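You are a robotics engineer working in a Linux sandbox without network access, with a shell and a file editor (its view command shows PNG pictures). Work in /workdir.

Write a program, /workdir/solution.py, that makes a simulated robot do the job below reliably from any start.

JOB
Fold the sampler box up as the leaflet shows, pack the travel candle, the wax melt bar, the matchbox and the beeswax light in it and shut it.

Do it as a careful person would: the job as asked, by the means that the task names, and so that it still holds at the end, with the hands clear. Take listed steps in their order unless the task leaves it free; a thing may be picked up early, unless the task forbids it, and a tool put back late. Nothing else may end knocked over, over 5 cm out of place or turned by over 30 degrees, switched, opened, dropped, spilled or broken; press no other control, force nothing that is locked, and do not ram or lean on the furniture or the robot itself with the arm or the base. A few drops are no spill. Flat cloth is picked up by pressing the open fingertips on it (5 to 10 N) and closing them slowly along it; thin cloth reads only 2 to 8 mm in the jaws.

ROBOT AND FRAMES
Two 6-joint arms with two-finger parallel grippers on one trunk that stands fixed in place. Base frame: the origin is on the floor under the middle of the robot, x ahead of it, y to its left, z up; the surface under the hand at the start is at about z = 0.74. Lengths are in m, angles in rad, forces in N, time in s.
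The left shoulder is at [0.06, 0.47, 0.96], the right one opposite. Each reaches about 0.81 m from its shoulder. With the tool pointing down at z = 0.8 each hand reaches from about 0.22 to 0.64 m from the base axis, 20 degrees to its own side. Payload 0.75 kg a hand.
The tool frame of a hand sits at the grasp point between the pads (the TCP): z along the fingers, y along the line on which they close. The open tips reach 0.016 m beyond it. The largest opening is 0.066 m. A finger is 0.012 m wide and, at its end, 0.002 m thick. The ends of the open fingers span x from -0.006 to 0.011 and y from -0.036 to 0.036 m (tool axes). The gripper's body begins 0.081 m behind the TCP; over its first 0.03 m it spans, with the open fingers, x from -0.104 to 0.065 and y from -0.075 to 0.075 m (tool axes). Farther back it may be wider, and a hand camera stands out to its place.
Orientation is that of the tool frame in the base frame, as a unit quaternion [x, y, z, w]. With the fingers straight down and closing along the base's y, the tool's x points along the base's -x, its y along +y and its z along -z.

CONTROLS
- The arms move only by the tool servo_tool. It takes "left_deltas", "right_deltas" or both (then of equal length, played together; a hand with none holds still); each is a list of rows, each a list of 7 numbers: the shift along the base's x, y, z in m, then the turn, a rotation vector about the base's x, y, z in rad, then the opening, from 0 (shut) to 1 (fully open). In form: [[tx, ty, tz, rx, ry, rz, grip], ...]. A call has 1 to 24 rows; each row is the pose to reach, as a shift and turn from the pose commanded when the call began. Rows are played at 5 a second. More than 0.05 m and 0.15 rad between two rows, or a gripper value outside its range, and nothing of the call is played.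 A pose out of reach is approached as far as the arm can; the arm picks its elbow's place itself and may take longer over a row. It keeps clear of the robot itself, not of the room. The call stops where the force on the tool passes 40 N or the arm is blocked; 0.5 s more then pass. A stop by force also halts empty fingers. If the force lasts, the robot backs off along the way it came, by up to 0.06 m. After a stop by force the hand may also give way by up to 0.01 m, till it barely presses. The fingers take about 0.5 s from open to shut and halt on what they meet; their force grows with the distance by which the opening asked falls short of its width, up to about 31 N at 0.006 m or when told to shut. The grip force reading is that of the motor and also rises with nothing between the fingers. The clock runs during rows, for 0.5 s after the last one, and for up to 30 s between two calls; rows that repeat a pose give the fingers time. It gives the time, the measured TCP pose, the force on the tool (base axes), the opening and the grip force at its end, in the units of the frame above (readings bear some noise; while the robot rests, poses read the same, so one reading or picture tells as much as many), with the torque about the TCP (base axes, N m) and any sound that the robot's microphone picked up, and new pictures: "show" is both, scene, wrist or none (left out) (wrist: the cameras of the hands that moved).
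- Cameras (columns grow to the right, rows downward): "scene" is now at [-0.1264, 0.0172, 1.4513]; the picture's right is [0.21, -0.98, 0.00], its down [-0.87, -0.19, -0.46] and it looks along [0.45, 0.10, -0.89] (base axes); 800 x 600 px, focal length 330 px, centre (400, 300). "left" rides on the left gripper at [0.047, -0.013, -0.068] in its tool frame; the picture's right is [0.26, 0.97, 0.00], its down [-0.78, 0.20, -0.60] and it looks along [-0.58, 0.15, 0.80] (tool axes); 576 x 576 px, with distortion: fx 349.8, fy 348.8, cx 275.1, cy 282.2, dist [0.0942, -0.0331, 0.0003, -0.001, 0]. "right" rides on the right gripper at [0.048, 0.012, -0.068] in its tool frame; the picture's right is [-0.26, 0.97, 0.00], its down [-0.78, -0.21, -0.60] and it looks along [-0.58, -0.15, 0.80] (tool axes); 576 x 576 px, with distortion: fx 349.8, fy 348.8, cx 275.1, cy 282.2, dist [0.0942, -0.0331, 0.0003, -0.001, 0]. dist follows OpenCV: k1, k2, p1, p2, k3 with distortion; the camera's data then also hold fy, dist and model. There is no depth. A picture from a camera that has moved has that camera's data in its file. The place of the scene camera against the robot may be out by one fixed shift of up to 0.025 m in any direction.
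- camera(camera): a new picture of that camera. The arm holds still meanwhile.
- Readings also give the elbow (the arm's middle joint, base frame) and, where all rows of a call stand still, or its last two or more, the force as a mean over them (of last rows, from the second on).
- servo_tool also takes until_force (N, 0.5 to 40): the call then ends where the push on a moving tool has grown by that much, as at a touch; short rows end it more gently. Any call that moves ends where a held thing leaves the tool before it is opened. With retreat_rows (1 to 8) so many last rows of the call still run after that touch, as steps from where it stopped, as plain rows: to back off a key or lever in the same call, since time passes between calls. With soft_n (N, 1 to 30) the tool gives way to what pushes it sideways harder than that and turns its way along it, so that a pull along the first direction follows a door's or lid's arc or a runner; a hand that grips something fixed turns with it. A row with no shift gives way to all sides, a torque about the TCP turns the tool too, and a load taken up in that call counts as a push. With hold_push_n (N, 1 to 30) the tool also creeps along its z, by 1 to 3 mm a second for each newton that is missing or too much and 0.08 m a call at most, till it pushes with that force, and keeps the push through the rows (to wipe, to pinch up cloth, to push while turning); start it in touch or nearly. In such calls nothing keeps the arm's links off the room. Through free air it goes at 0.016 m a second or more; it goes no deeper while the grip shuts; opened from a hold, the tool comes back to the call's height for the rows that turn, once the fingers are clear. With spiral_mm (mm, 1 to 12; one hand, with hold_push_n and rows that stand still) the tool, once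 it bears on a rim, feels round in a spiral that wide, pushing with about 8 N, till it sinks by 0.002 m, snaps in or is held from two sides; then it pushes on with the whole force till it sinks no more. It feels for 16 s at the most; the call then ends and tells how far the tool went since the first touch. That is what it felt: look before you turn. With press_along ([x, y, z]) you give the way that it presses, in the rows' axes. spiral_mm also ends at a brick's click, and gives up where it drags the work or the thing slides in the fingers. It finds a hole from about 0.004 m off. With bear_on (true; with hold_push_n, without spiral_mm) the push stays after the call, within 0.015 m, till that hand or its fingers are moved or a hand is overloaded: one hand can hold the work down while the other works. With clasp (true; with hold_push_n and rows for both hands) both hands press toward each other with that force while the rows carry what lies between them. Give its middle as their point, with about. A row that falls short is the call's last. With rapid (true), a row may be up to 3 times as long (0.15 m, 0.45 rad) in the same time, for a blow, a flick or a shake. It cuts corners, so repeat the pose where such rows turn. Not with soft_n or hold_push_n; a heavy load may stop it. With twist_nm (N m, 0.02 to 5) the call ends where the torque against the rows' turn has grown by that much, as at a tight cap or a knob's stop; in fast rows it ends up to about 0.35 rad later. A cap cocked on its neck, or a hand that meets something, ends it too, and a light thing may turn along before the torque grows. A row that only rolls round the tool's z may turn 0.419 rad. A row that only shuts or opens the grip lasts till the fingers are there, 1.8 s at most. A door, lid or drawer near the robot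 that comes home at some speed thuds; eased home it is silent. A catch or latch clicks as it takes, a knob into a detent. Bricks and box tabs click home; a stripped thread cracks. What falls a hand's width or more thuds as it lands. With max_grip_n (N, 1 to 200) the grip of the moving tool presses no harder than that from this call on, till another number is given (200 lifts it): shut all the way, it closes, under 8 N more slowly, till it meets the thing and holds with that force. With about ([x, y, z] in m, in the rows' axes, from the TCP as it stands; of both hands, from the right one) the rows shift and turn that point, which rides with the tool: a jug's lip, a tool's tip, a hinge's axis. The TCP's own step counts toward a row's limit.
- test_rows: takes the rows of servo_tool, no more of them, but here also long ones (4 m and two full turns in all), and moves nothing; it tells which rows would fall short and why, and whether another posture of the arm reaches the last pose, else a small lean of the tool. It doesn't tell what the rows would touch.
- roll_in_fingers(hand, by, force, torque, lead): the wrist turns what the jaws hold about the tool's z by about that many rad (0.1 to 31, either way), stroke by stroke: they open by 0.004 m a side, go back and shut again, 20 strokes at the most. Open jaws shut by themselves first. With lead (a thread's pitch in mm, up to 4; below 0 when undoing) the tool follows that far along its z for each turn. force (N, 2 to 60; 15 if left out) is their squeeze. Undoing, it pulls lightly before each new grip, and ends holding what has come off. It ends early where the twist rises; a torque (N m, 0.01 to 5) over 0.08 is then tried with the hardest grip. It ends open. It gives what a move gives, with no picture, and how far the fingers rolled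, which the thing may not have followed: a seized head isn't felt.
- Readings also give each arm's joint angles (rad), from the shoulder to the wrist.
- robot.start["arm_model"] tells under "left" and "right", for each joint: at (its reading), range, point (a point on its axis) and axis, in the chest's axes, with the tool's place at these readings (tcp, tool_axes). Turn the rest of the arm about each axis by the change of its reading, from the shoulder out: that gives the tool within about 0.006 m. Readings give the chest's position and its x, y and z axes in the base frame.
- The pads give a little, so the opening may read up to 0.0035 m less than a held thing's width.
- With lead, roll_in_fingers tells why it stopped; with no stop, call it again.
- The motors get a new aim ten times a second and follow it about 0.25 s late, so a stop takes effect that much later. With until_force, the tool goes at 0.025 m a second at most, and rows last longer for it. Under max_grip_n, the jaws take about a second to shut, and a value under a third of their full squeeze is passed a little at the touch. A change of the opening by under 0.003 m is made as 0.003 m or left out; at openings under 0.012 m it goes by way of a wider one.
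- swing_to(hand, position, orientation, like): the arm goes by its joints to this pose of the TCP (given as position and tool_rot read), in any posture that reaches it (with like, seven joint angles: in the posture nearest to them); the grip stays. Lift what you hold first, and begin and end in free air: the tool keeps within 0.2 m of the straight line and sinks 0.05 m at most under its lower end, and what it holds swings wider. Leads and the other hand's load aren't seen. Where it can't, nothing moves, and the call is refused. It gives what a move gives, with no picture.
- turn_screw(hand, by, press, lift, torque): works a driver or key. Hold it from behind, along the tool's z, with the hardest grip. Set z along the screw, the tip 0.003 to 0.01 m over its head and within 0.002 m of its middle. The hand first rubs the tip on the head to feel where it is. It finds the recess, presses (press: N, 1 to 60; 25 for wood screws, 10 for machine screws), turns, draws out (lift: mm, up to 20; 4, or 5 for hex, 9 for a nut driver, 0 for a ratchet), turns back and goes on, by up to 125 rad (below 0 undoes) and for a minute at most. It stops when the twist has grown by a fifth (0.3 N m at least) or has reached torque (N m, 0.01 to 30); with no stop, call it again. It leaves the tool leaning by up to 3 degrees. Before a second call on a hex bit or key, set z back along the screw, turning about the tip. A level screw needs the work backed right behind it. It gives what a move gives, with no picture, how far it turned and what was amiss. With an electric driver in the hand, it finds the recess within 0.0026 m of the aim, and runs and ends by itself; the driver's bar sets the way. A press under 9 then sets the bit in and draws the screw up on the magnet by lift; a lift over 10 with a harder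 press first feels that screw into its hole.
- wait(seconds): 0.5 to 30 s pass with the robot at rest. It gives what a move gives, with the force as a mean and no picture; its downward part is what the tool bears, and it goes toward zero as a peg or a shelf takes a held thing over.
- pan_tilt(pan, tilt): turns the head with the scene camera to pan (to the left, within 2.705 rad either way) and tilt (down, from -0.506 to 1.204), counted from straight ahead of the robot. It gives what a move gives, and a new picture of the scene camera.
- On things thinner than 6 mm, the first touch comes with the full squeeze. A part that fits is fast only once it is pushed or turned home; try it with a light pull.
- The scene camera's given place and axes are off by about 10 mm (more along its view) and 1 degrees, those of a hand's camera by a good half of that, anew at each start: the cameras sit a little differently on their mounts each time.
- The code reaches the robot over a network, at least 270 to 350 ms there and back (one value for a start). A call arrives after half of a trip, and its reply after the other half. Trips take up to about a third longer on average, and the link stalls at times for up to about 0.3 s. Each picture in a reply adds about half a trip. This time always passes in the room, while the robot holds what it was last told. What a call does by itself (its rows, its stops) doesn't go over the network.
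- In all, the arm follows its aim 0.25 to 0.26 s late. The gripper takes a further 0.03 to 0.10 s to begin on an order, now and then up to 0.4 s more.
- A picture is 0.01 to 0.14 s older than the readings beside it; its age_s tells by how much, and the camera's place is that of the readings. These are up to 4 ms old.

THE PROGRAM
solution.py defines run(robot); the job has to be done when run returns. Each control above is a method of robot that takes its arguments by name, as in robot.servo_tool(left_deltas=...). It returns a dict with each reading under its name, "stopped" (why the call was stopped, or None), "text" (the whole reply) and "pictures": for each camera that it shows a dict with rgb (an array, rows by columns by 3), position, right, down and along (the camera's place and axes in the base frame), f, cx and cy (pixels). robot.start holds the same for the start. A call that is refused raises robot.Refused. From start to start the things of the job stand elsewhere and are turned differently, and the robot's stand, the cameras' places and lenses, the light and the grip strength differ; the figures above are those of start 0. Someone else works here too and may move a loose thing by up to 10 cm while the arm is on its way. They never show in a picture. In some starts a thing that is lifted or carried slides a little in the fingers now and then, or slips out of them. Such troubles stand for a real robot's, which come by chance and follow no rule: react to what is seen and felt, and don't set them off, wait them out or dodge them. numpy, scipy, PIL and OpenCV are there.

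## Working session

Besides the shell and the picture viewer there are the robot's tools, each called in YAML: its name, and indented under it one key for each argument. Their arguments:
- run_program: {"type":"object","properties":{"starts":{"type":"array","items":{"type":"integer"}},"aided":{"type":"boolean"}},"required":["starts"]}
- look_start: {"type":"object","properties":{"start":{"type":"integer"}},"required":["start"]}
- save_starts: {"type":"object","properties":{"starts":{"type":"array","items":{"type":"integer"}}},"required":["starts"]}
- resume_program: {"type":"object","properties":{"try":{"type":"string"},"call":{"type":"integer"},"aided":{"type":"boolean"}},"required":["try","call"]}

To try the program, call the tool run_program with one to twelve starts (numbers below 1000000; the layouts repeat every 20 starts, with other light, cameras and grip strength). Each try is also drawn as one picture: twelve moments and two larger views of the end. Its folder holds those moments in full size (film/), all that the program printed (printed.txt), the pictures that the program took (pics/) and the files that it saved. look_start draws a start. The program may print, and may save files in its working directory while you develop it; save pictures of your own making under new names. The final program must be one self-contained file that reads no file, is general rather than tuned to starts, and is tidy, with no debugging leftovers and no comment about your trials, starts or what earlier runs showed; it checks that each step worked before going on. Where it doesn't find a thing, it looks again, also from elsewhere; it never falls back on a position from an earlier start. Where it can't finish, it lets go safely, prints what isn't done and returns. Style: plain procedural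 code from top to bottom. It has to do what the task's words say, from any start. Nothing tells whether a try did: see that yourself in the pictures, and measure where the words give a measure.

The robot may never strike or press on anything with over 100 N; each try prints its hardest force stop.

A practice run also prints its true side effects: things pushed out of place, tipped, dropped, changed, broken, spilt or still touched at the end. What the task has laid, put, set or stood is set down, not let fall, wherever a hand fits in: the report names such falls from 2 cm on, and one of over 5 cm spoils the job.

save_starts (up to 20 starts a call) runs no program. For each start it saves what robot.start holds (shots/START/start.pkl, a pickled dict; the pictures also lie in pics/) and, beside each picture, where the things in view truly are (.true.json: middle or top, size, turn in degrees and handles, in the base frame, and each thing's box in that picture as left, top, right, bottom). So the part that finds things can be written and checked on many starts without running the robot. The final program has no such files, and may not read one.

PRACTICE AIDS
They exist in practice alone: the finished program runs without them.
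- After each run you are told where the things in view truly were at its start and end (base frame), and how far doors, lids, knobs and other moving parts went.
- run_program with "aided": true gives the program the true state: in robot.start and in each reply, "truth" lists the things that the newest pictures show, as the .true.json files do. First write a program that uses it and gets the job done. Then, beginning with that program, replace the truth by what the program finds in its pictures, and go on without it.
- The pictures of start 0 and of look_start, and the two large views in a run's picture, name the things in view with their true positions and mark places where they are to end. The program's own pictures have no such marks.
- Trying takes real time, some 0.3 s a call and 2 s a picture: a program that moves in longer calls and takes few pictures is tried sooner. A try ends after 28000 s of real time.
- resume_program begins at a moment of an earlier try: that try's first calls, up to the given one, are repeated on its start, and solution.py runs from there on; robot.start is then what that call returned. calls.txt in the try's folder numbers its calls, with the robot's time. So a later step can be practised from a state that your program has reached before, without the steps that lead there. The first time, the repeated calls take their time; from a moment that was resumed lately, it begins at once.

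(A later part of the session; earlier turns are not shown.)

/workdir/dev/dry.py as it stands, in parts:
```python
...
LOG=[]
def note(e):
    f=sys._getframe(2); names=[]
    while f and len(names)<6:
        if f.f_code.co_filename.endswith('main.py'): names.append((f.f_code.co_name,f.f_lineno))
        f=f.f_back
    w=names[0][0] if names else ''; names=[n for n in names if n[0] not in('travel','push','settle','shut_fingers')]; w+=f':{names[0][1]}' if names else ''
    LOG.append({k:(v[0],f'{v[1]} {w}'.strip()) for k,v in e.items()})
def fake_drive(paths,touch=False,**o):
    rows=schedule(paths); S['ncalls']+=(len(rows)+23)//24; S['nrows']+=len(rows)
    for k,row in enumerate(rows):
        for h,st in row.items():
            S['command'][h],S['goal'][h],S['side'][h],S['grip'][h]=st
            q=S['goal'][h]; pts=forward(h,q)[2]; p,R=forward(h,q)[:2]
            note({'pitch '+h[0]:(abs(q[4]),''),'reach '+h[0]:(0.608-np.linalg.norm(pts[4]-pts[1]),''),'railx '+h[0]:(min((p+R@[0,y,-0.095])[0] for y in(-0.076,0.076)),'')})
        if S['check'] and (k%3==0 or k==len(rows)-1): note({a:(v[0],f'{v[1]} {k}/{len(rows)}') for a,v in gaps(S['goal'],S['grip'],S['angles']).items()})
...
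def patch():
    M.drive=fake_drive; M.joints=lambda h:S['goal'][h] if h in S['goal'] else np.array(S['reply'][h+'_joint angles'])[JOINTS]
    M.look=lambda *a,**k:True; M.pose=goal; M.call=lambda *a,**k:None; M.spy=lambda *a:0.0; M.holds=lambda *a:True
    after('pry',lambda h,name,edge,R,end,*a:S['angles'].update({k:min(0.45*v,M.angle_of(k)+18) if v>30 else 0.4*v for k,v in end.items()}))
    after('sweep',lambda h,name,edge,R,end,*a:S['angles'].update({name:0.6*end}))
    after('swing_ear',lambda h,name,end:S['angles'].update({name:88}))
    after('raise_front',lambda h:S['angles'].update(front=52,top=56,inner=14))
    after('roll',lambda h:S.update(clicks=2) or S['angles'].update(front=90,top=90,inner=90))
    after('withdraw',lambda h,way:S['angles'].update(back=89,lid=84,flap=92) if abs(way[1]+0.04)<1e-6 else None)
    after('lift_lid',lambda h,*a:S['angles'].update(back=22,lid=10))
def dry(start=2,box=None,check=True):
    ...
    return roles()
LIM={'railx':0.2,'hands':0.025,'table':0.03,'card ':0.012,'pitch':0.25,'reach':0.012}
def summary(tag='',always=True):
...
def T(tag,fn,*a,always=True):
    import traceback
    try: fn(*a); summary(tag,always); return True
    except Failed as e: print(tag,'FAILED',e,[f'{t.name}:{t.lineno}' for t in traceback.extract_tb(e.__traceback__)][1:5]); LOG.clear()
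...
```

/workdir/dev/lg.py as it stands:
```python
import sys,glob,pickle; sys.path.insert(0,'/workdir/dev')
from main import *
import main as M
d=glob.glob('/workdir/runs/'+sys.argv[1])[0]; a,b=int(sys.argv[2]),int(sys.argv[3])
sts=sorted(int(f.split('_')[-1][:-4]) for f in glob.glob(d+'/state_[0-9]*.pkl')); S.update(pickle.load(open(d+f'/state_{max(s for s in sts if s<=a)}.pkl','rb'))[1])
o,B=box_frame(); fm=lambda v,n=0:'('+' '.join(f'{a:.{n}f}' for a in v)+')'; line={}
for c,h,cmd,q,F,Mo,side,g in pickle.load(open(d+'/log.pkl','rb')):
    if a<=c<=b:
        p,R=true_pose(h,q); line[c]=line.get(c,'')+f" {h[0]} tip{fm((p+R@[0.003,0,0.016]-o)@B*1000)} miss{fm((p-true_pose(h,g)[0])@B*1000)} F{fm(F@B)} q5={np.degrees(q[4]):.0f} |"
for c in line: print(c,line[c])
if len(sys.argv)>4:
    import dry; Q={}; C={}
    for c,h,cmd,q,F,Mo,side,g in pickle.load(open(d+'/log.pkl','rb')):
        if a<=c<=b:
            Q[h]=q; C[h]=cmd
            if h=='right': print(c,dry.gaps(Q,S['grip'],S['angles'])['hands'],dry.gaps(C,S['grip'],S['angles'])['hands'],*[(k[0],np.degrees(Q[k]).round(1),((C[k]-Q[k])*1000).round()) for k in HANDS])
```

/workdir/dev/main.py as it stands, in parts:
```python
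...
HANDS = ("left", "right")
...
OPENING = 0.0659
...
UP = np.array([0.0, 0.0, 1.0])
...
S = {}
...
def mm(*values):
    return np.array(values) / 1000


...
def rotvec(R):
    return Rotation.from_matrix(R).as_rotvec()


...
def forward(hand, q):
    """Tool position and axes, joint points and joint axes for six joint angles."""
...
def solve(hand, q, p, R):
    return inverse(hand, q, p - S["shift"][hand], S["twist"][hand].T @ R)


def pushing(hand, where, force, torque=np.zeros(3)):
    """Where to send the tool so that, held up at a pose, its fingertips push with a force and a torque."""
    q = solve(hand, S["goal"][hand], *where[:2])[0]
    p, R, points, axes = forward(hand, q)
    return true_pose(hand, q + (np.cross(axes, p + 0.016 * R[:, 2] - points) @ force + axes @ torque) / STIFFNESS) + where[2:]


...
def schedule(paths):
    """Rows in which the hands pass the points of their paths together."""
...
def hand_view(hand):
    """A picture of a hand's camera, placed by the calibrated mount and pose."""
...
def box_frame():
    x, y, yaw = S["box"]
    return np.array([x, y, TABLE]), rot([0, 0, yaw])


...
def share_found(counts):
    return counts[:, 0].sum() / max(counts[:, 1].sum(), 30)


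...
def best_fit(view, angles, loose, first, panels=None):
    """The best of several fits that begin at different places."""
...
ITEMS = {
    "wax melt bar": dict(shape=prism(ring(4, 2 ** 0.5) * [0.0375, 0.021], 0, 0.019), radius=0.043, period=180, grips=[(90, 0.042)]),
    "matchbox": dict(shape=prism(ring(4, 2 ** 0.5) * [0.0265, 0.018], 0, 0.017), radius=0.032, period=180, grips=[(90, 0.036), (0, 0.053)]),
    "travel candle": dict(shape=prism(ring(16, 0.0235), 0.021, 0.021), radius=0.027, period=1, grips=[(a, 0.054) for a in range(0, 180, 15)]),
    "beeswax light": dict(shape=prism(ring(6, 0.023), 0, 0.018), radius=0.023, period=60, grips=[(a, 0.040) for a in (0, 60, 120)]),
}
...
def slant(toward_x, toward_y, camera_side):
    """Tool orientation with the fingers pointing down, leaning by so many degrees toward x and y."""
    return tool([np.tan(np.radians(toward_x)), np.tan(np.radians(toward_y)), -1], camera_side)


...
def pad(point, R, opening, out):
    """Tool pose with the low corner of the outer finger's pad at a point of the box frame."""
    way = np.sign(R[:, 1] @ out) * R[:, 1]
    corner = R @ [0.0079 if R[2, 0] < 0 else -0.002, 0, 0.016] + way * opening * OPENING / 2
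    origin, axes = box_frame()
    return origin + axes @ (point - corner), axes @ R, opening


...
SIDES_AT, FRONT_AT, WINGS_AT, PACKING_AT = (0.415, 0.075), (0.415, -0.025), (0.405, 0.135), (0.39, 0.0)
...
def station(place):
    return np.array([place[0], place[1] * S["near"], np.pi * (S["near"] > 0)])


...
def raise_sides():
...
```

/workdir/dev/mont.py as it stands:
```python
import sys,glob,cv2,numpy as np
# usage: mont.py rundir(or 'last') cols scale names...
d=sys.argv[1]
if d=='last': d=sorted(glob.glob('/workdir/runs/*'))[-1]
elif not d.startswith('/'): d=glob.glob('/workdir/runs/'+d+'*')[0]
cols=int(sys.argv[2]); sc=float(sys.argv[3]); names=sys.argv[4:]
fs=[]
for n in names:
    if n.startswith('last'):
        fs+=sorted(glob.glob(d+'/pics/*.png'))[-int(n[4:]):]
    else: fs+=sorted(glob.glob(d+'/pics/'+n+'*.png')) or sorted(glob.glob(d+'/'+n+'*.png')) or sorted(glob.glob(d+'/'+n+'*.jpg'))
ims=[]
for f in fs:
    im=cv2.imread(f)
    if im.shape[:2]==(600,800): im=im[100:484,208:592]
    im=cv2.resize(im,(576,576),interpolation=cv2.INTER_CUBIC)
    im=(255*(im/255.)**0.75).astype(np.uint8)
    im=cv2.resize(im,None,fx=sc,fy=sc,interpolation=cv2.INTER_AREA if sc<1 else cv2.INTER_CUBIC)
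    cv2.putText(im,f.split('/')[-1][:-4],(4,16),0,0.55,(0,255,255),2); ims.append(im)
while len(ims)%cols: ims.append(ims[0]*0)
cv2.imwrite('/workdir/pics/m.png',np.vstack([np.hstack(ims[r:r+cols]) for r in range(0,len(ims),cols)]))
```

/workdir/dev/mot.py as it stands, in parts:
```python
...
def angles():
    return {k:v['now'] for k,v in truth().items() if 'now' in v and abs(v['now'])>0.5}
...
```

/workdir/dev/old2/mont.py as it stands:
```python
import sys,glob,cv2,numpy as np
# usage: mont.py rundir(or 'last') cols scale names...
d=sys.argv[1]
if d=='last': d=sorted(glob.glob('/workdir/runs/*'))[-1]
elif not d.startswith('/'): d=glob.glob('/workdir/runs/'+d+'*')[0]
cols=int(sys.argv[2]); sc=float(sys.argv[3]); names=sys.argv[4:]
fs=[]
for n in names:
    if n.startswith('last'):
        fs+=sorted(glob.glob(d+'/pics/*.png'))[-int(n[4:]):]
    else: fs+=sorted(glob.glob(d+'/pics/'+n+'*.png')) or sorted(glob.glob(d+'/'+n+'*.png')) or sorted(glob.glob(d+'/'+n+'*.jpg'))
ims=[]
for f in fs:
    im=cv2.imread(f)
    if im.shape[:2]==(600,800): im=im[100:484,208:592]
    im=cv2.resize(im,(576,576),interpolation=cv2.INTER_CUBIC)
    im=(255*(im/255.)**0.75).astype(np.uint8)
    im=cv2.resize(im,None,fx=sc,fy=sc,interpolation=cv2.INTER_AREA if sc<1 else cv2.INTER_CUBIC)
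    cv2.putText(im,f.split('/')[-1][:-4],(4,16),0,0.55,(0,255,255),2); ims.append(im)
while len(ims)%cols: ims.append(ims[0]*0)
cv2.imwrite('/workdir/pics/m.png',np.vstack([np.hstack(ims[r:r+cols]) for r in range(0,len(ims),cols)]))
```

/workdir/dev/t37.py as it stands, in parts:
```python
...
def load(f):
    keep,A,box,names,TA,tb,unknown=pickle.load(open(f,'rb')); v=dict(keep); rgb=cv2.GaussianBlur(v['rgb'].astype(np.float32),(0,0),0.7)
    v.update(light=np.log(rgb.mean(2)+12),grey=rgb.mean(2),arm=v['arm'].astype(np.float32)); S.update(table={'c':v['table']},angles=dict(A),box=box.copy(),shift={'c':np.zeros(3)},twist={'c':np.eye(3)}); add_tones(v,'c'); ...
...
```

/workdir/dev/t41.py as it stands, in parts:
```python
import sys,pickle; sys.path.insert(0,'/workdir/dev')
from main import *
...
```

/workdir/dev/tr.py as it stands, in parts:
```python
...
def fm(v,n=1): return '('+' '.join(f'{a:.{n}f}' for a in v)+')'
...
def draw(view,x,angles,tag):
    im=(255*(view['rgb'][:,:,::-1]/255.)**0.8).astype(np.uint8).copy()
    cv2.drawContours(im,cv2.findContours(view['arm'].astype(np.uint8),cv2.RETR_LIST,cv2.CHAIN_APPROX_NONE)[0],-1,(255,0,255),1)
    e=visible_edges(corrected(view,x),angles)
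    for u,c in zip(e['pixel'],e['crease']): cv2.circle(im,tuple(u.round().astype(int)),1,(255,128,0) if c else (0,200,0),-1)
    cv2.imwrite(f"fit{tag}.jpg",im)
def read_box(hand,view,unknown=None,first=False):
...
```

```bash
cd /workdir/dev; python - <<'E'
s=open('dry.py').read()
s=s.replace("note({'pitch '+h[0]:(abs(q[4]),''),","lo,hi=S['arm'][h]['range'].T; g=np.minimum(q-lo,hi-q)\n            note({'plimt '+h[0]:(g.min(),f'j{g.argmin()}'),'pitch '+h[0]:(abs(q[4]),''),")
s=s.replace("LIM={'railx'","LIM={'plimt':0.2,'railx'")
open('dry.py','w').write(s)
E
cat > t40.py <<'E'
import sys; sys.path.insert(0,'/workdir/dev')
from dry import *
patch(); LIM.update(railx=0.15,table=0.0,hands=0.0,reach=0.02,pitch=0.3,plimt=0.3); LIM["card "]=-9
for x,y in [(0.415,0.075),(0.408,0.085),(0.405,0.09),(0.40,0.085)]:
    dry(2,check=False); M.SIDES_AT=(x,y); S['box']=station((x,y))
    T(f'{x,y} sides',M.raise_sides); T('   fears',M.fold_ears,'front')
for i,(name,fn,*a) in enumerate(M.STEPS):
    if i>=7 and not (a and a[0] in ITEMS):
        S['box']=station({5:SIDES_AT,6:SIDES_AT,7:FRONT_AT,8:FRONT_AT,9:WINGS_AT}.get(i,PACKING_AT)); T(name,fn,*a)
E
python t40.py
```

```text
(0.415, 0.075) sides | plimt l=4(j1 travel:1002) plimt r=12(j1 push:934)
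   fears | plimt l=0(j5 push:1024)
(0.408, 0.085) sides | plimt l=7(j1 push:982) plimt r=12(j1 push:934)
   fears | plimt l=0(j5 push:1024)
(0.405, 0.09) sides | plimt l=9(j1 push:982) plimt r=11(j1 push:934)
   fears | plimt l=0(j5 push:1024)
(0.4, 0.085) sides | plimt l=9(j1 push:982) plimt r=13(j1 push:934)
   fears | plimt l=0(j5 push:1024)
folding in the back ears | plimt r=0(j5 push:1024)
rolling the front wall | plimt l=7(j1 push:1100)
folding the lid's wings and flap | plimt l=10(j1 push:989) plimt r=10(j1 push:982)
raising the lid | plimt r=3(j4 push:1177)
lowering the lid | 
tucking in the flap | 
pressing the lid shut | 
```

```bash
cd /workdir/dev; cat > t42.py <<'E'
import sys; sys.path.insert(0,'/workdir/dev')
from dry import *
patch(); LIM.update(railx=0.15,table=0.0,hands=0.0,reach=0.02,pitch=0.3,plimt=0.3); LIM["card "]=-9
old=M.drive
def dr(paths,touch=False,**o):
    f=sys._getframe(1); g=f.f_back
    rows=schedule(paths)
    if g.f_code.co_name=='swing_ear' and len(rows)>18:
        for h in paths:
            if h not in S['holding']: print(h,g.f_locals['name'],[int(np.degrees(r[h][1][5])) for r in rows[::3]+rows[-1:]])
    old(paths,touch,**o)
M.drive=dr
for st in (2,1):
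  dry(st,check=False); M.SIDES_AT=(0.405,0.085); S['box']=station(M.SIDES_AT); M.raise_sides(); LOG.clear()
  T('   fears',M.fold_ears,'front'); S['box']=station(FRONT_AT); T('   bears',M.fold_ears,'back')
E
python t42.py
```

```text
left ('front ear', 1) [-42, -58, -82, -101, -119, -141, -162, -172, -172]
left ('front ear', -1) [-58, -42, -18, 6, 30, 54, 78, 97, 101]
   fears | plimt l=0(j5 push:1024)
right ('back ear', 1) [-38, -54, -78, -97, -115, -137, -158, -172, -172]
right ('back ear', -1) [-54, -38, -13, 6, 26, 51, 74, 97, 105]
   bears | plimt r=0(j5 push:1024)
right ('front ear', -1) [-42, -58, -82, -101, -119, -141, -162, -172, -172]
right ('front ear', 1) [-58, -42, -18, 6, 30, 54, 78, 97, 101]
   fears | plimt r=0(j5 push:1024)
left ('back ear', -1) [-38, -54, -78, -97, -115, -137, -158, -172, -172]
left ('back ear', 1) [-53, -38, -13, 6, 26, 51, 74, 97, 105]
   bears | plimt l=0(j5 push:1024)
```

```bash
cd /workdir/dev; cat > t43.py <<'E'
import sys,pickle; sys.path.insert(0,'/workdir/dev')
from main import *
for tag in (299,319):
  S.update(pickle.load(open(f'/workdir/runs/096_start4/state_{tag}.pkl','rb'))[1]); o,B=box_frame(); print(tag,S['box']*[1000,1000,57.3],S['shift']['left']*1000,np.degrees(rotvec(S['twist']['left'])))
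  for ln,z in ((50,36),(24,36),(0,20)):
    w=pad(mm(0,-83,z),slant(0,ln,X),1,-Y); S['goal']['left']=solve('left',S['goal']['left'],*w[:2])[0]
    print(ln,[((pushing('left',w,B@F)[0]-w[0])@B*1000).round(1) for F in (X,Y,UP)])
for c,h,cmd,q,F,Mo,side,g in pickle.load(open('/workdir/runs/096_start4/log.pkl','rb')):
    if h=='left' and c in(305,307,309,311,313,315,321,322,323,326,331,332):
        p,R,pts,ax=forward(h,q); J=np.vstack([np.cross(ax,p-pts).T,ax.T]); tau=-J.T@np.r_[F,Mo]
        print(c,'err mrad',((cmd-q)*1000).round(),'tau',tau.round(2),side)
E
python t43.py; python lg.py 096_start4 299 317 | cut -c1-62
```

```text
299 [ 413.12505354  -14.83596295 -181.10277825] [ 0.0645725   0.30599868 -8.14732423] [-0.43064732 -3.48296171 -0.88299238]
50 [array([ 3.2,  1.4, -0.9]), array([1.3, 2.3, 1. ]), array([-0.9,  1. ,  2.3])]
24 [array([ 3.3,  2. , -0.4]), array([1.9, 3.1, 1.2]), array([-0.4,  1.1,  2.1])]
0 [array([ 4.3,  2.7, -0.5]), array([2.7, 3.4, 0.7]), array([-0.4,  0.7,  1.8])]
319 [ 410.73516505  -22.14128222 -182.63012771] [ 0.0645725   0.30599868 -4.47456079] [-0.80234465 -3.54889129 -0.87191866]
50 [array([ 3.2,  1.4, -0.9]), array([1.4, 2.4, 1.1]), array([-0.9,  1. ,  2.4])]
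24 [array([ 3.3,  2. , -0.4]), array([2. , 3.2, 1.2]), array([-0.4,  1.1,  2.1])]
0 [array([ 4.2,  2.8, -0.5]), array([2.8, 3.5, 0.7]), array([-0.4,  0.7,  1.8])]
321 err mrad [  0. -43. -16.  -7.   8.  13.] tau [-0.14 -1.98 -1.49  0.48  0.29  0.02] [ 1. -1. -1.  1.  1.  1.]
322 err mrad [ 21.  -3. -14.  27.  -3. -18.] tau [ 2.09  0.87 -4.55  1.57 -1.61 -0.12] [ 1.  1. -1. -1. -1.  1.]
323 err mrad [ 20.   3. -20.   2. -10.  -0.] tau [ 1.99  1.52 -5.07  1.05 -3.82 -0.19] [ 1.  1. -1. -1.  1.  1.]
326 err mrad [ 12.  -0. -17.  13.  -4.  -4.] tau [ 2.86  1.67 -3.59  1.12 -3.88 -0.06] [ 1.  1. -1. -1.  1.  1.]
331 err mrad [ -3. -58.   2.  -2.   6.  -3.] tau [-0.35  0.34  3.09 -0.02  2.85 -0.01] [-1. -1.  1. -1. -1. -1.]
332 err mrad [ -3. -59.   9.  -4.  -0.  -6.] tau [-0.24  0.8   3.07  0.01  2.43  0.  ] [-1. -1.  1.  1. -1. -1.]
300  l tip(4 -193 33) miss(-1 -2 -0) F(5 -2 3) q5=49 | r tip(1
301  l tip(5 -176 31) miss(0 -1 -1) F(4 -3 2) q5=47 | r tip(10
302  l tip(4 -129 66) miss(-2 -0 1) F(-0 -2 -5) q5=46 | r tip(
304  l tip(6 -87 76) miss(-2 -1 -1) F(4 -6 2) q5=44 | r tip(10
306  l tip(8 -76 75) miss(-1 -0 -1) F(5 -6 2) q5=42 | r tip(10
308  l tip(12 -57 66) miss(-1 -4 0) F(8 -10 3) q5=50 | r tip(1
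310  l tip(10 -50 54) miss(-0 -1 4) F(10 -12 5) q5=58 | r tip(
312  l tip(7 -41 34) miss(-6 3 11) F(-4 2 8) q5=56 | r tip(10 
314  l tip(12 -43 23) miss(-0 4 5) F(-1 4 6) q5=55 | r tip(11 
317  l tip(11 -73 76) miss(-2 1 -0) F(-6 5 -3) q5=58 | r tip(1
```

```bash
cd /workdir/dev; cat t39.py; for s in 12 18; do grep "front=" ../runs/096_start$s/trace.txt | grep look | cut -c1-170; done
```

```text
import sys; sys.path.insert(0,'/workdir/dev')
from t38 import *
import tr,os
os.chdir('/tmp'); ims=[]
for f in sys.argv[1:]:
    r,c=f.split(':'); f=glob.glob(f'/workdir/runs/{r}/views/{c}*')[0]
    v,A,box,TA,tb,unknown=load(f); fits=[]; om=M.merit
    def mer(fit): fits.append(fit); return om(fit)
    M.merit=mer; M.read_box('c',v,unknown); M.merit=om; x,a,cn,_=max(fits,key=om); S['box']=box
    print(f[-9:],fm(x[:3]*57.3),fm(x[3:6]*1000),{short(k):(round(float(a.get(k,0))),TA.get(k),cn[NAMES.index(k)].round().tolist()) for k in NAMES if cn[NAMES.index(k),1]>0})
    tr.draw(v,x,a,'a'); ims.append(cv2.imread('fita.jpg'))
    s,p,x=reference(v,A,box,TA,tb); tr.draw(v,x,{**A,**TA},'a'); ims.append(cv2.imread('fita.jpg'))
cv2.imwrite('/workdir/pics/m.png',np.hstack([np.vstack(ims[k:k+2]) for k in range(0,len(ims),2)]))
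#250 look r 0.91 r=(-0 -0 0) d=(4 -1 1) front=0/0 top=0/-0 inner=0/0 T:bear+=86 bear-=68  !bear-=81/68
#257 look r 0.91 r=(0 -0 0) d=(1 -2 1) front=0/0 top=2/5 inner=2/-2   !bear-=81/68
#267 look r 0.91 r=(-0 -0 0) d=(0 -2 1) front=27/26 top=5/10 inner=6/1   !bear-=81/68
#286 look l 0.82 r=(0 0 0) d=(1 -2 2)  T:front=53 inner=1 fear-=84  !front=35/53 !inner=8/1 !bear-=80/65
#294 look l 0.83 r=(-0 0 1) d=(-3 3 0)  T: box=(418 21 1 0)  !front=37/52 !inner=9/1 !bear-=79/65
#298 look l 0.93 r=(-0 -1 -0) d=(-5 -1 -3)  T:top=40 fear+=88  !front=37/52 !top=9/40 !inner=9/1 !bear-=79/65
#305 look r 0.84 r=(0 -0 1) d=(4 -1 -0) front=52/52 top=40/39 inner=1/1 T:bear+=82 box=(421 22 0 -1)  !bear-=79/65
#325 look r 0.49 FAILED r=(-0 -0 1) d=(-0 25 2) front=93/53 top=34/50 inner=1/29 T:side+=85 fear+=88 side-=85 fear-=84  !bear-=79/65
#325 look r 0.51 FAILED r=(-0 -0 -2) d=(5 7 3) front=93/53 top=30/50 inner=5/29   !bear-=79/65
#327 look r 0.45 FAILED r=(-0 0 1) d=(0 26 3) front=93/53 top=24/50 inner=16/29   !bear-=79/65
#327 look r 0.35 FAILED r=(-0 -0 2) d=(5 -2 1) front=52/53[1] top=40/50[0] inner=1/29[0]   !bear-=79/65
#329 look r 0.48 FAILED r=(-0 -0 1) d=(-1 24 3) front=92/53 top=35/50 inner=0/29[19]   !bear-=79/65
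#329 look r 0.52 FAILED r=(-1 0 -2) d=(5 9 3) front=93/53 top=33/50 inner=0/29   !bear-=79/65
#263 look l 0.93 r=(1 -1 2) d=(-11 17 -7) front=0/0 top=0/-0 inner=0/0 T:side+=88 bear+=76 side-=92 bear-=83 box=(411 -22 2 -180) tilt=1  !side-=85/92
#273 look l 0.91 r=(1 -0 0) d=(-1 -2 -1) front=0/-1 top=0/-1 inner=0/-0 T:back=2 bear-=81 box=(412 -22 3 -180) tilt=2  !side-=87/92
#286 look r 0.98 r=(-0 -0 -1) d=(13 -7 7)  T:front=1  !bear+=79/64 !bear-=83/76
#292 look l 0.97 r=(1 0 2) d=(-7 14 5) front=0/1 top=0/-0 inner=0/-0 T:bear-=67  !bear+=79/64 !bear-=83/67
#301 look l 0.94 r=(1 -0 0) d=(1 0 -1) front=0/0 top=5/7 inner=7/5 T: box=(415 -27 0 -179)  !bear+=79/64 !bear-=83/66
#312 look l 0.94 r=(0 -0 0) d=(-1 1 -0) front=30/29 top=6/9 inner=11/8 T:side+=82  !bear+=79/64 !bear-=83/67
#333 look l 0.94 r=(0 -0 0) d=(-1 -0 -0) front=23/22 top=1/12 inner=20/8   !bear+=79/64 !bear-=83/67
#354 look l 0.94 r=(0 0 0) d=(-0 -0 -0) front=22/21 top=6/13 inner=17/10   !bear+=79/64 !bear-=83/67
#374 look l 0.95 r=(-0 0 0) d=(-0 -0 0) front=22/21 top=9/13 inner=14/10   !bear+=79/64 !bear-=83/67
#395 look l 0.95 r=(-0 0 0) d=(0 0 -0) front=16/16 top=10/16 inner=14/9   !bear+=79/64 !bear-=83/66
#416 look l 0.94 r=(0 0 0) d=(-0 -0 0) front=15/15 top=12/15 inner=14/10   !bear+=79/64 !bear-=83/66
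```

```bash
cd /workdir/dev; awk -F'[# ]' '$2>=312 && $2<=354' ../runs/096_start18/trace.txt | grep -v " F r" | cut -c1-170; cat > t44.py <<'E'
import sys; sys.path.insert(0,'/workdir/dev')
from t38 import *
import time
for f in sys.argv[1:]:
    r,c=f.split(':'); f=glob.glob(f'/workdir/runs/{r}/views/{c}*')[0]
    v,A,box,TA,tb,unknown=load(f); fits=[]; om=M.merit; t0=time.time()
    def mer(fit): fits.append(fit); return om(fit)
    M.merit=mer; M.read_box('c',v,{k:(0,72) for k in('front','top','inner')}); M.merit=om; x,a,cn,_=max(fits,key=om); S['box']=box
    print(f[-9:],f'{share_found(cn):.2f}',fm(x[:3]*57.3),fm(x[3:6]*1000),{k:(round(float(a.get(k,0))),TA.get(k)) for k in ('front','top','inner')},round(time.time()-t0))
E
python t44.py 096_start4:0299 096_start4:0319 096_start4:0355 096_start12:0325 096_start12:0327 096_start12:0305 096_start18:0333 096_start18:0312
```

```text
#312 look l 0.94 r=(0 -0 0) d=(-1 1 -0) front=30/29 top=6/9 inner=11/8 T:side+=82  !bear+=79/64 !bear-=83/67
#317 raise_front l tip=(10 -120 64) miss=(3 2 -4) F=(1 -1 -4) w=0 T:front=22 top=12 box=(415 -30 0 -179)
#319 raise_front l tip=(12 -79 73) miss=(3 1 -3) F=(5 -5 2) w=0 
#321 raise_front l tip=(12 -70 70) miss=(3 1 -3) F=(4 -5 2) w=0 
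#323 raise_front l tip=(17 -51 60) miss=(4 2 -3) F=(5 -8 1) w=0 
#325 raise_front l tip=(14 -48 47) miss=(3 2 -3) F=(6 -7 0) w=0 
#327 raise_front l tip=(17 -43 21) miss=(3 3 -2) F=(-2 2 1) w=0 
#329 raise_front l tip=(16 -46 14) miss=(3 3 -3) F=(-2 2 2) w=0 
#333 look l 0.94 r=(0 -0 0) d=(-1 -0 -0) front=23/22 top=1/12 inner=20/8   !bear+=79/64 !bear-=83/67
#338 raise_front l tip=(11 -122 63) miss=(4 3 -3) F=(1 -1 -4) w=0 
#340 raise_front l tip=(12 -78 74) miss=(3 2 -1) F=(5 -5 2) w=0 
#342 raise_front l tip=(13 -67 69) miss=(3 2 -3) F=(6 -5 2) w=0 
#344 raise_front l tip=(17 -50 61) miss=(4 2 -1) F=(6 -7 1) w=0 
#346 raise_front l tip=(14 -48 49) miss=(2 2 -1) F=(5 -8 1) w=0 
#348 raise_front l tip=(17 -42 22) miss=(3 4 -1) F=(-1 2 2) w=0 
#350 raise_front l tip=(17 -45 15) miss=(3 3 -1) F=(-1 2 2) w=0 
#354 look l 0.94 r=(0 0 0) d=(-0 -0 -0) front=22/21 top=6/13 inner=17/10   !bear+=79/64 !bear-=83/67
0299l.pkl 0.87 (-1.6 -0.3 0.1) (0.8 5.8 -5.1) {'front': (29, 27.1), 'top': (1, 0.6), 'inner': (0, 0.8)} 5
0319l.pkl 0.76 (-0.5 -0.3 1.6) (-1.3 7.6 2.3) {'front': (41, 51.1), 'top': (12, 48.0), 'inner': (71, 27.9)} 5
0355l.pkl 0.91 (0.6 0.1 0.8) (-13.2 -12.6 5.1) {'front': (50, 51.9), 'top': (25, 24.8), 'inner': (72, 71.7)} 5
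0325r.pkl 0.58 (-0.2 -0.5 -2.7) (-10.5 10.5 5.9) {'front': (52, 52.9), 'top': (40, 50.2), 'inner': (1, 28.6)} 5
0327r.pkl 0.57 (-0.3 -0.2 1.0) (4.3 0.1 1.3) {'front': (52, 52.9), 'top': (40, 50.2), 'inner': (1, 28.6)} 5
0305r.pkl 0.84 (0.1 -0.2 0.7) (4.3 -0.8 -0.4) {'front': (52, 52.0), 'top': (40, 39.4), 'inner': (1, 1.4)} 5
0333l.pkl 0.94 (0.0 -0.1 0.1) (-0.7 -0.3 -0.3) {'front': (23, 22.3), 'top': (1, 12.4), 'inner': (20, 8.5)} 5
0312l.pkl 0.94 (0.2 -0.3 0.2) (-1.3 0.7 -0.5) {'front': (30, 29.0), 'top': (6, 9.3), 'inner': (11, 7.6)} 5
```

```bash
cd /workdir; python dev/lg.py 096_start18 310 317 | cut -c1-70; ls runs/096_start18/pics | grep left.png | tail -45 | tr '\n' ' '; grep -n "camera" runs/096_start18/calls.txt | awk -F'[: ]' '$1>=310 && $1<=320'
```

```text
310  l tip(13 -85 136) miss(2 2 -2) F(-8 8 -0) q5=65 | r tip(-1 24 6) 
311  l tip(83 -134 101) miss(-1 1 0) F(-4 7 -2) q5=47 | r tip(-1 24 6)
313  l tip(4 -187 54) miss(0 -1 2) F(5 -3 2) q5=46 | r tip(-0 24 6) mi
314  l tip(3 -172 47) miss(-1 -3 1) F(8 -9 8) q5=45 | r tip(-1 24 6) m
315  l tip(2 -169 48) miss(-1 1 1) F(7 -9 9) q5=45 | r tip(-1 25 6) mi
316  l tip(9 -119 65) miss(3 2 -4) F(1 -1 -4) q5=43 | r tip(-1 24 6) m
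367_left.png 369_left.png 371_left.png 373_left.png 375_left.png 379_left.png 385_left.png 387_left.png 389_left.png 391_left.png 393_left.png 395_left.png 397_left.png 401_left.png 405_left.png 407_left.png 410_left.png 412_left.png 414_left.png 416_left.png 418_left.png 422_left.png 427_left.png 429_left.png 431_left.png 433_left.png 435_left.png 437_left.png 440_left.png 444_left.png 449_left.png 451_left.png 453_left.png 455_left.png 457_left.png 459_left.png 461_left.png 465_left.png 471_left.png 473_left.png 475_left.png 477_left.png 479_left.png 481_left.png 483_left.png 312:312 698.1 s camera
317:317 710.5 s camera
319:319 712.8 s camera
```

```bash
cd /workdir; ls runs/096_start18/pics | grep left.png | tail -52 | head -8 | tr '\n' ' '; python dev/mont.py 096_start18 3 0.8 fit0312 fit0333 367_left
```

```text
306_left.png 317_left.png 336_left.png 346_left.png 358_left.png 363_left.png 365_left.png 367_left.png 
```

View /workdir/pics/m.png

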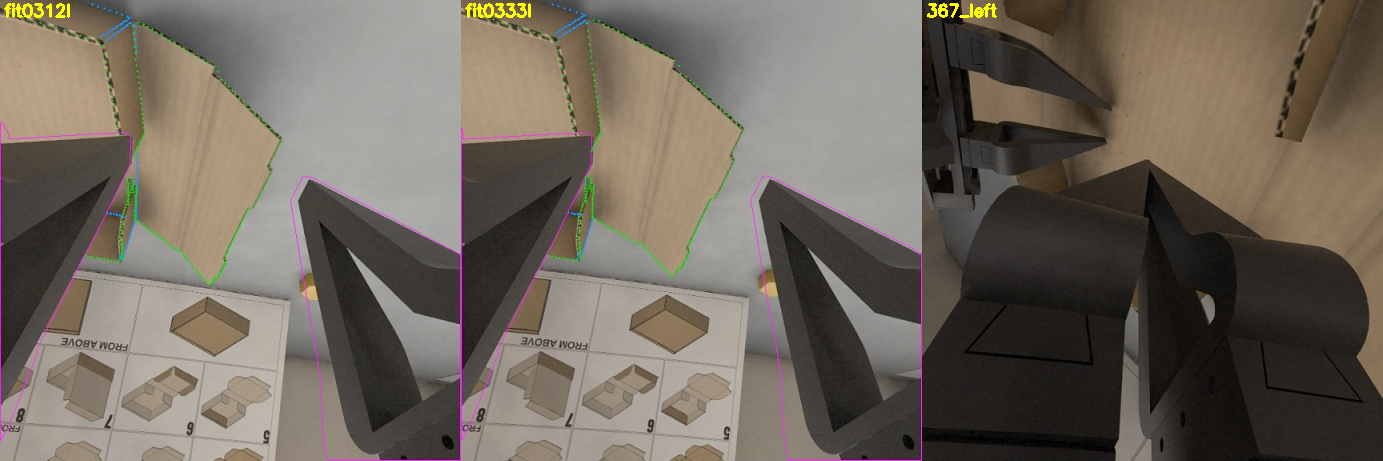

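```bash
cd /workdir; python dev/lg.py 096_start12 267 273 | sed 's/.*| r/r/' | cut -c1-70; python dev/lg.py 096_start18 333 337 | cut -c1-70;  python dev/lg.py 096_start18 354 358 | cut -c1-70; python dev/mont.py 096_start18 3 0.8 358_left 363_left 365_left; grep -n "^FINGER" -A3 dev/main.py
```

```text
r tip(-7 -191 42) miss(-2 -1 1) F(-4 -3 2) q5=46 |
r tip(-5 -174 38) miss(0 1 0) F(-5 -2 2) q5=45 |
r tip(-5 -128 64) miss(2 -1 -2) F(-0 -3 -4) q5=43 |
r tip(-6 -86 74) miss(2 -3 -2) F(-5 -6 3) q5=39 |
334  l tip(4 -189 48) miss(-1 0 2) F(6 -3 3) q5=47 | r tip(1 23 6) mis
335  l tip(4 -176 40) miss(-1 -2 0) F(6 -7 8) q5=46 | r tip(1 23 6) mi
336  l tip(3 -174 39) miss(-1 -1 -1) F(6 -7 7) q5=45 | r tip(1 23 6) m
337  l tip(11 -122 63) miss(4 3 -3) F(1 -1 -4) q5=43 | r tip(0 23 6) m
355  l tip(5 -189 46) miss(-0 0 2) F(5 -4 3) q5=46 | r tip(1 23 6) mis
356  l tip(6 -173 39) miss(1 1 0) F(4 -4 4) q5=46 | r tip(1 23 6) miss
357  l tip(7 -125 63) miss(0 -0 -3) F(1 -2 -4) q5=43 | r tip(1 23 6) m
353:FINGER = [block((-2, 7.9, 0, 2.1, 16), (-26, 22, 5, 28, -50)), block((-24, 24, 4, 25, -44), (-30, 30, 4, 25, -56)),
354-          block((-30, 30, 4, 25, -56), (-22, 22, 3, 24, -81))]
355-PALM = [block((-26, 26, -76, 76, -81), (-26, 26, -76, 76, -108)), block((-48, 28, -28, 28, -92), (-48, 28, -28, 28, -200)),
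356-        block((26, 65, -24, 24, -76), (26, 65, -24, 24, -102)), block((-130, -48, -22, 22, -100), (-130, -48, -22, 22, -148))]
```

View /workdir/pics/m.png

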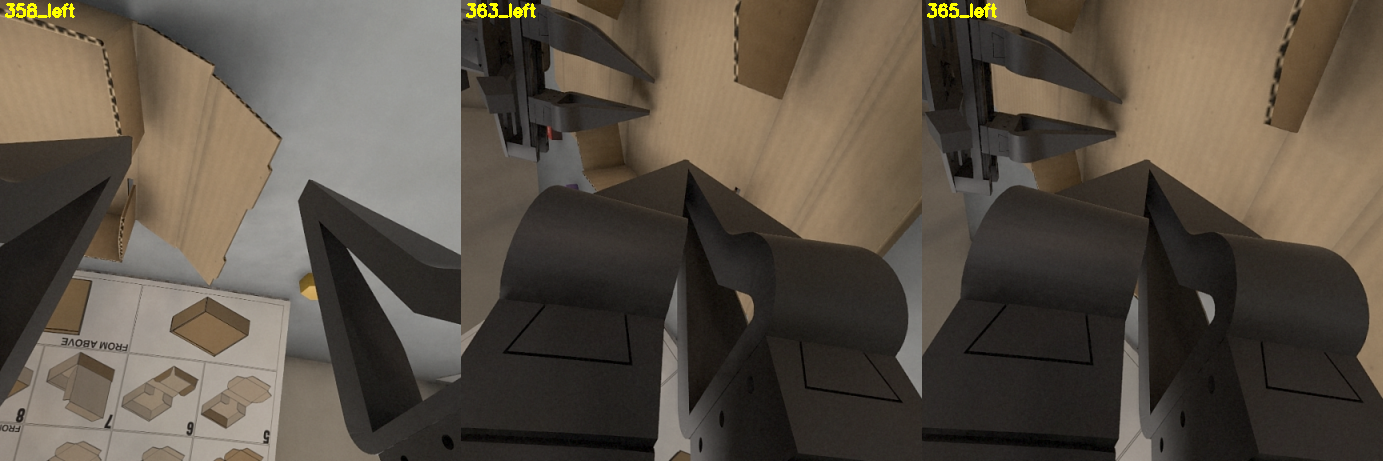

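```bash
cd /workdir/dev; sed -n 330,346p main.py; sed -n 424,446p main.py; cat ../runs/096_start18/pics/363_left.json | head -c 700
```

```text
    grid = np.stack(np.meshgrid(*[np.arange(-0.018, 0.0181, 0.0012)] * 3), -1).reshape(-1, 3)
    pixels, normal = normals(view, points, along, outward)
    votes = contrast(project(view, points[None, ::2] - grid[:, None]), normal[::2], 4).sum(1)
    x = np.r_[0, 0, 0, grid[votes.argmax()]]
    for reach in (6, 4, 3, 2):
        pixels, normal = normals(moved(x), points, along, outward)
        offsets = np.arange(-reach - 1, reach + 1.1, 0.5)
        line = pixels[:, None] + normal[:, None] * offsets[:, None]
        offset, height = peak(sample(view["grey"], line + normal[:, None]) - sample(view["grey"], line - normal[:, None]), offsets, reach)
        found, good = pixels + normal * offset[:, None], height > 8
        result = least_squares(lambda x: np.r_[((project(moved(x), points) - found) * normal).sum(1)[good], x[:3] / 0.015],
                               x, loss="soft_l1", f_scale=0.5, x_scale=0.01)
        x = result.x
    agree = (np.abs(result.fun[:-3]) < 0.7).sum() / len(points)
    return (moved(x)["p"], moved(x)["R"]), agree


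def corrected(view, x):
    """A view turned about its tool and shifted."""
    pivot, R = view.get("tcp", view["p"]), rot(x[:3])
    return dict(view, p=pivot + x[3:6] + R @ (view["p"] - pivot), R=R @ view["R"])


def hand_view(hand):
    """A picture of a hand's camera, placed by the calibrated mount and pose."""
    view = make_view(call("camera", camera=hand)["pictures"][hand])
    given_p, given_R = S["given"][hand]
    if hand not in S["mount"]:
        mount, agree = fit_mount(dict(view, p=given_p, R=given_R), S["reply"][hand + "_width"])
        if agree < 0.8:
            raise Failed(f"the {hand} camera does not show the fingertips clearly")
        S["mount"][hand] = mount
    R = view["R"] @ given_R.T
    p, R = view["p"] - R @ given_p + S["shift"][hand], S["twist"][hand] @ R
    view.update(p=p + R @ S["mount"][hand][0], R=R @ S["mount"][hand][1], tcp=p)
    mark_arms(view, hand)
    add_tones(view, hand)
    return view


{"position": [0.3527, 0.136, 0.8651], "right": [-0.1626, 0.6116, -0.7743], "down": [0.8072, 0.5338, 0.2521], "along": [0.5675, -0.584, -0.5804], "f": 349.8, "cx": 275.1, "cy": 282.2, "fy": 348.8, "dist": [0.0942, -0.0331, 0.0003, -0.001, 0], "model": "radial", "age_s": 0.02}
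```

```bash
cd /workdir/dev; cat > ov.py <<'E'
"""ov.py run state pic:angles...  overlay of the believed pose, and a fit"""
import sys,glob,pickle,json; sys.path.insert(0,'/workdir/dev')
from main import *
import main as M, tr, os
d=glob.glob('/workdir/runs/'+sys.argv[1])[0]; S.update(pickle.load(open(d+f'/state_{sys.argv[2]}.pkl','rb'))[1]); log=pickle.load(open(d+'/log.pkl','rb')); ims=[]; os.chdir('/tmp')
for a in sys.argv[3:]:
    name,c,ang=a.split(':'); hand=name.split('_')[1]; pic=json.load(open(f'{d}/pics/{name}.json')); pic['rgb']=cv2.imread(f'{d}/pics/{name}.png')[:,:,::-1].copy()
    Q={h:q for cc,h,cmd,q,*_ in log if cc<=int(c)}; M.joints=lambda h:Q[h]; S['reply']={h+'_width':S['grip'][h]*OPENING for h in HANDS}; S['reply'][hand+'_width']=0
    M.call=lambda *a,**k:{'pictures':{hand:pic}}; v=hand_view(hand); A={**S['angles'],**eval(f'dict({ang})')}
    tr.draw(v,np.zeros(6),A,'a'); ims.append(cv2.imread('fita.jpg'))
    x,_,cn,_=best_fit(v,A,{},False); print(name,f'{share_found(cn):.2f}',np.degrees(x[:3]).round(1),(x[3:6]@box_frame()[1]*1000).round(1))
    tr.draw(v,x,A,'a'); ims.append(cv2.imread('fita.jpg'))
cv2.imwrite('/workdir/pics/m.png',cv2.resize(np.hstack([np.vstack(ims[k:k+2]) for k in range(0,len(ims),2)]),None,fx=0.8,fy=0.8,interpolation=cv2.INTER_AREA))
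E
python ov.py 096_start18 312 363_left:316:front=22,top=12,inner=8 365_left:318:front=22,top=12,inner=8 367_left:320:front=22,top=12,inner=8
```

```text
363_left 0.31 [-0.  -0.  -0.3] [-9.1 15.5 -0.3]
365_left 0.33 [-0.  -0.1  1.4] [-13.8   0.1   1. ]
367_left 0.46 [-0.4 -0.2  1.5] [-9.5 13.1 -1.4]
```

View /workdir/pics/m.png

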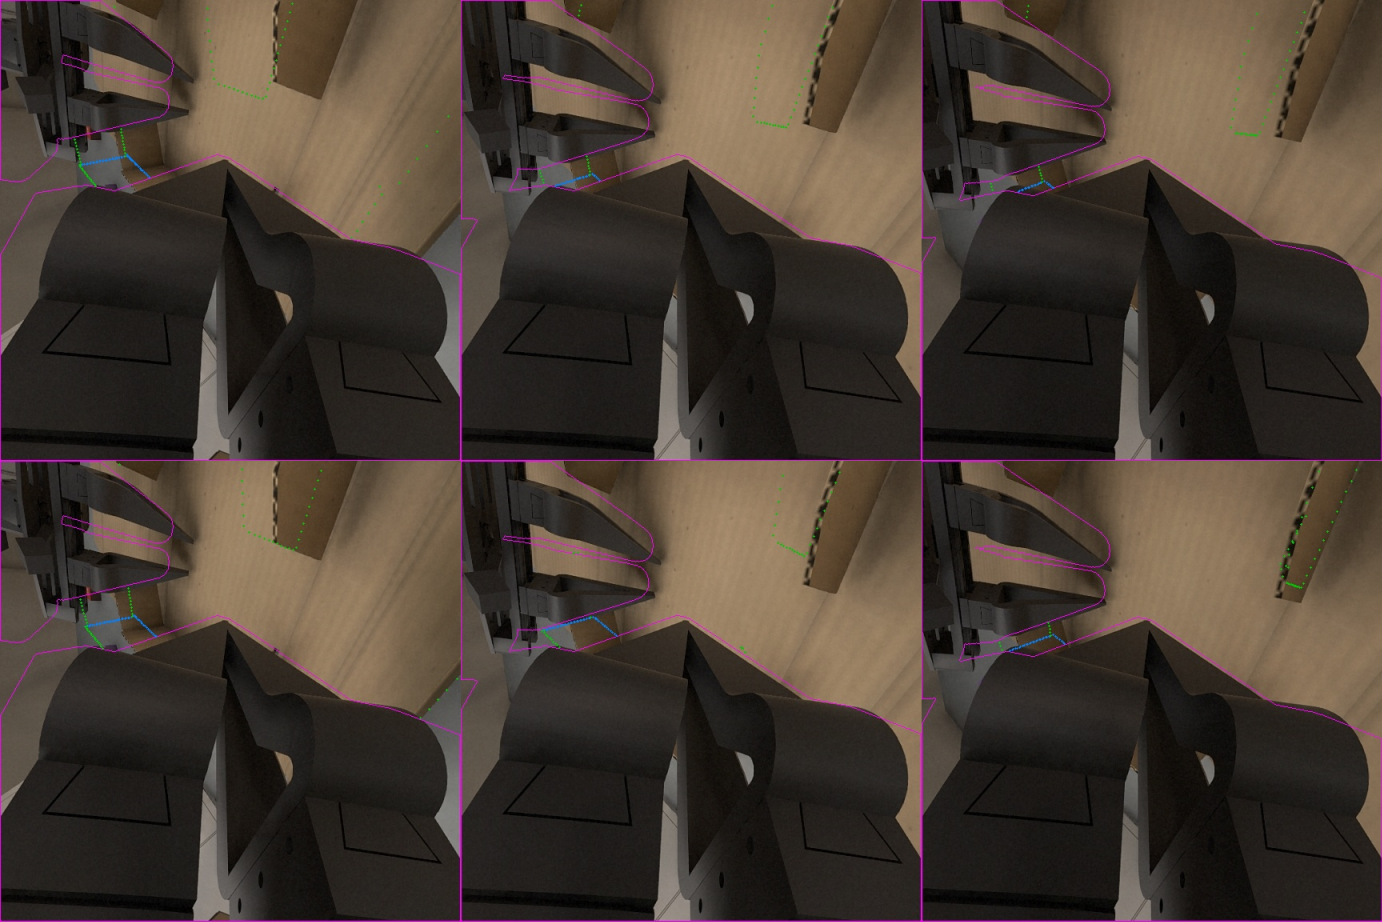

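```bash
cd /workdir/dev; cat t38.py; for s in 096_start*; do :; done; for d in ../runs/09[36]_start*; do echo $d $(ls $d/views | wc -l) $(ls $d/log.pkl); done
```

```text
import sys; sys.path.insert(0,'/workdir/dev')
from t37 import *
from tr import short,fm
import main as M
M.read_box=__import__('tr').O['read_box']; M.best_fit=__import__('tr').O['best_fit']
def result(v,box):
    # tcp in box frame after the look
    o,B=box_frame(); return (v['tcp']+S['shift']['c']-o)@B*1000
def reference(v,A,box,TA,tb):
    best=None
    for d in [(0,0),(8,0),(-8,0),(0,8),(0,-8),(8,8),(-8,8),(8,-8),(-8,-8)]:
        S['box']=box.copy(); x,a,c,_=M.fit_box(v,{**A,**TA},{},np.r_[0,0,0,np.array(d)/1000,0],TIGHT,(24,16,10,6,4,3,2)); s=share_found(c)
        if best is None or s>best[0]: best=(s,x)
        if s>0.88: break
    s,x=best; o,B=box_frame(); return s,(v['tcp']+x[3:6]-o)@B*1000,x
if __name__=='__main__':
  import os
  ref=pickle.load(open('/workdir/dev/ref.pkl','rb')) if os.path.exists('/workdir/dev/ref.pkl') else {}
  for f in sorted(sum([glob.glob(f'/workdir/runs/{p}/views/*') for p in sys.argv[1:]],[])):
    v,A,box,TA,tb,unknown=load(f)
    if not TA or max(TA.values())<20: continue
    names=pickle.load(open(f,'rb'))[3]
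    if f not in ref: ref[f]=reference(v,A,box,TA,tb)
    s,p,x=ref[f]; S['box']=box.copy(); t0=time.time()
    for e in M.EARS:
        if -15<TA.get(e,0)<-3 and abs(A.get(e,0))<1: S['angles'][e]=-10.
        elif TA.get(e,0)<-3 and abs(A.get(e,0))<1: S['angles'][e]=TA[e]+4
    if unknown and 'front' in unknown: unknown={**unknown}; S['angles']['inner']=max(4,A.get('inner',0)) if TA.get('inner',0)>3 else 0
    for k in ('front','top','inner'):
        if TA.get('front',9)<1 and TA.get('top',9)<1: S['angles'][k]=0.
    last={}; of=M.fit_box
    def fb(*a): r=of(*a); last['r']=r; return r
    M.fit_box=fb; osh=M.share_found; shares_=[]
    M.share_found=lambda c:(shares_.append(osh(c)),shares_[-1])[1]
    ok=M.read_box('c',v,unknown); M.fit_box=of; M.share_found=osh
    e=result(v,box)-p; bad={short(k):f"{S['angles'].get(k,0):.0f}/{TA[k]:.0f}" for k in TA if abs(S['angles'].get(k,0)-TA[k])>4 and (abs(S['angles'].get(k,0)-A.get(k,0))>1 or k in (unknown or {}))}
    if not ok or np.abs(e).max()>1.5 or bad or s<0.75: print(f[14:25],f[-9:-4],f'ref {s:.2f}',fm(x[3:6]*1000,0),'| OK' if ok else '| NO',f'{shares_[-1]:.2f}',fm(e),*[f'{k}={w}' for k,w in bad.items()],f'{time.time()-t0:.1f}s')
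  pickle.dump(ref,open('/workdir/dev/ref.pkl','wb'))
../runs/093_start0 22 ../runs/093_start0/log.pkl
../runs/093_start1 36 ../runs/093_start1/log.pkl
../runs/093_start18 51 ../runs/093_start18/log.pkl
../runs/093_start4 44 ../runs/093_start4/log.pkl
../runs/096_start1 22 ../runs/096_start1/log.pkl
../runs/096_start12 43 ../runs/096_start12/log.pkl
../runs/096_start18 50 ../runs/096_start18/log.pkl
../runs/096_start4 47 ../runs/096_start4/log.pkl
../runs/096_start7 17 ../runs/096_start7/log.pkl
../runs/096_start9 14 ../runs/096_start9/log.pkl
```

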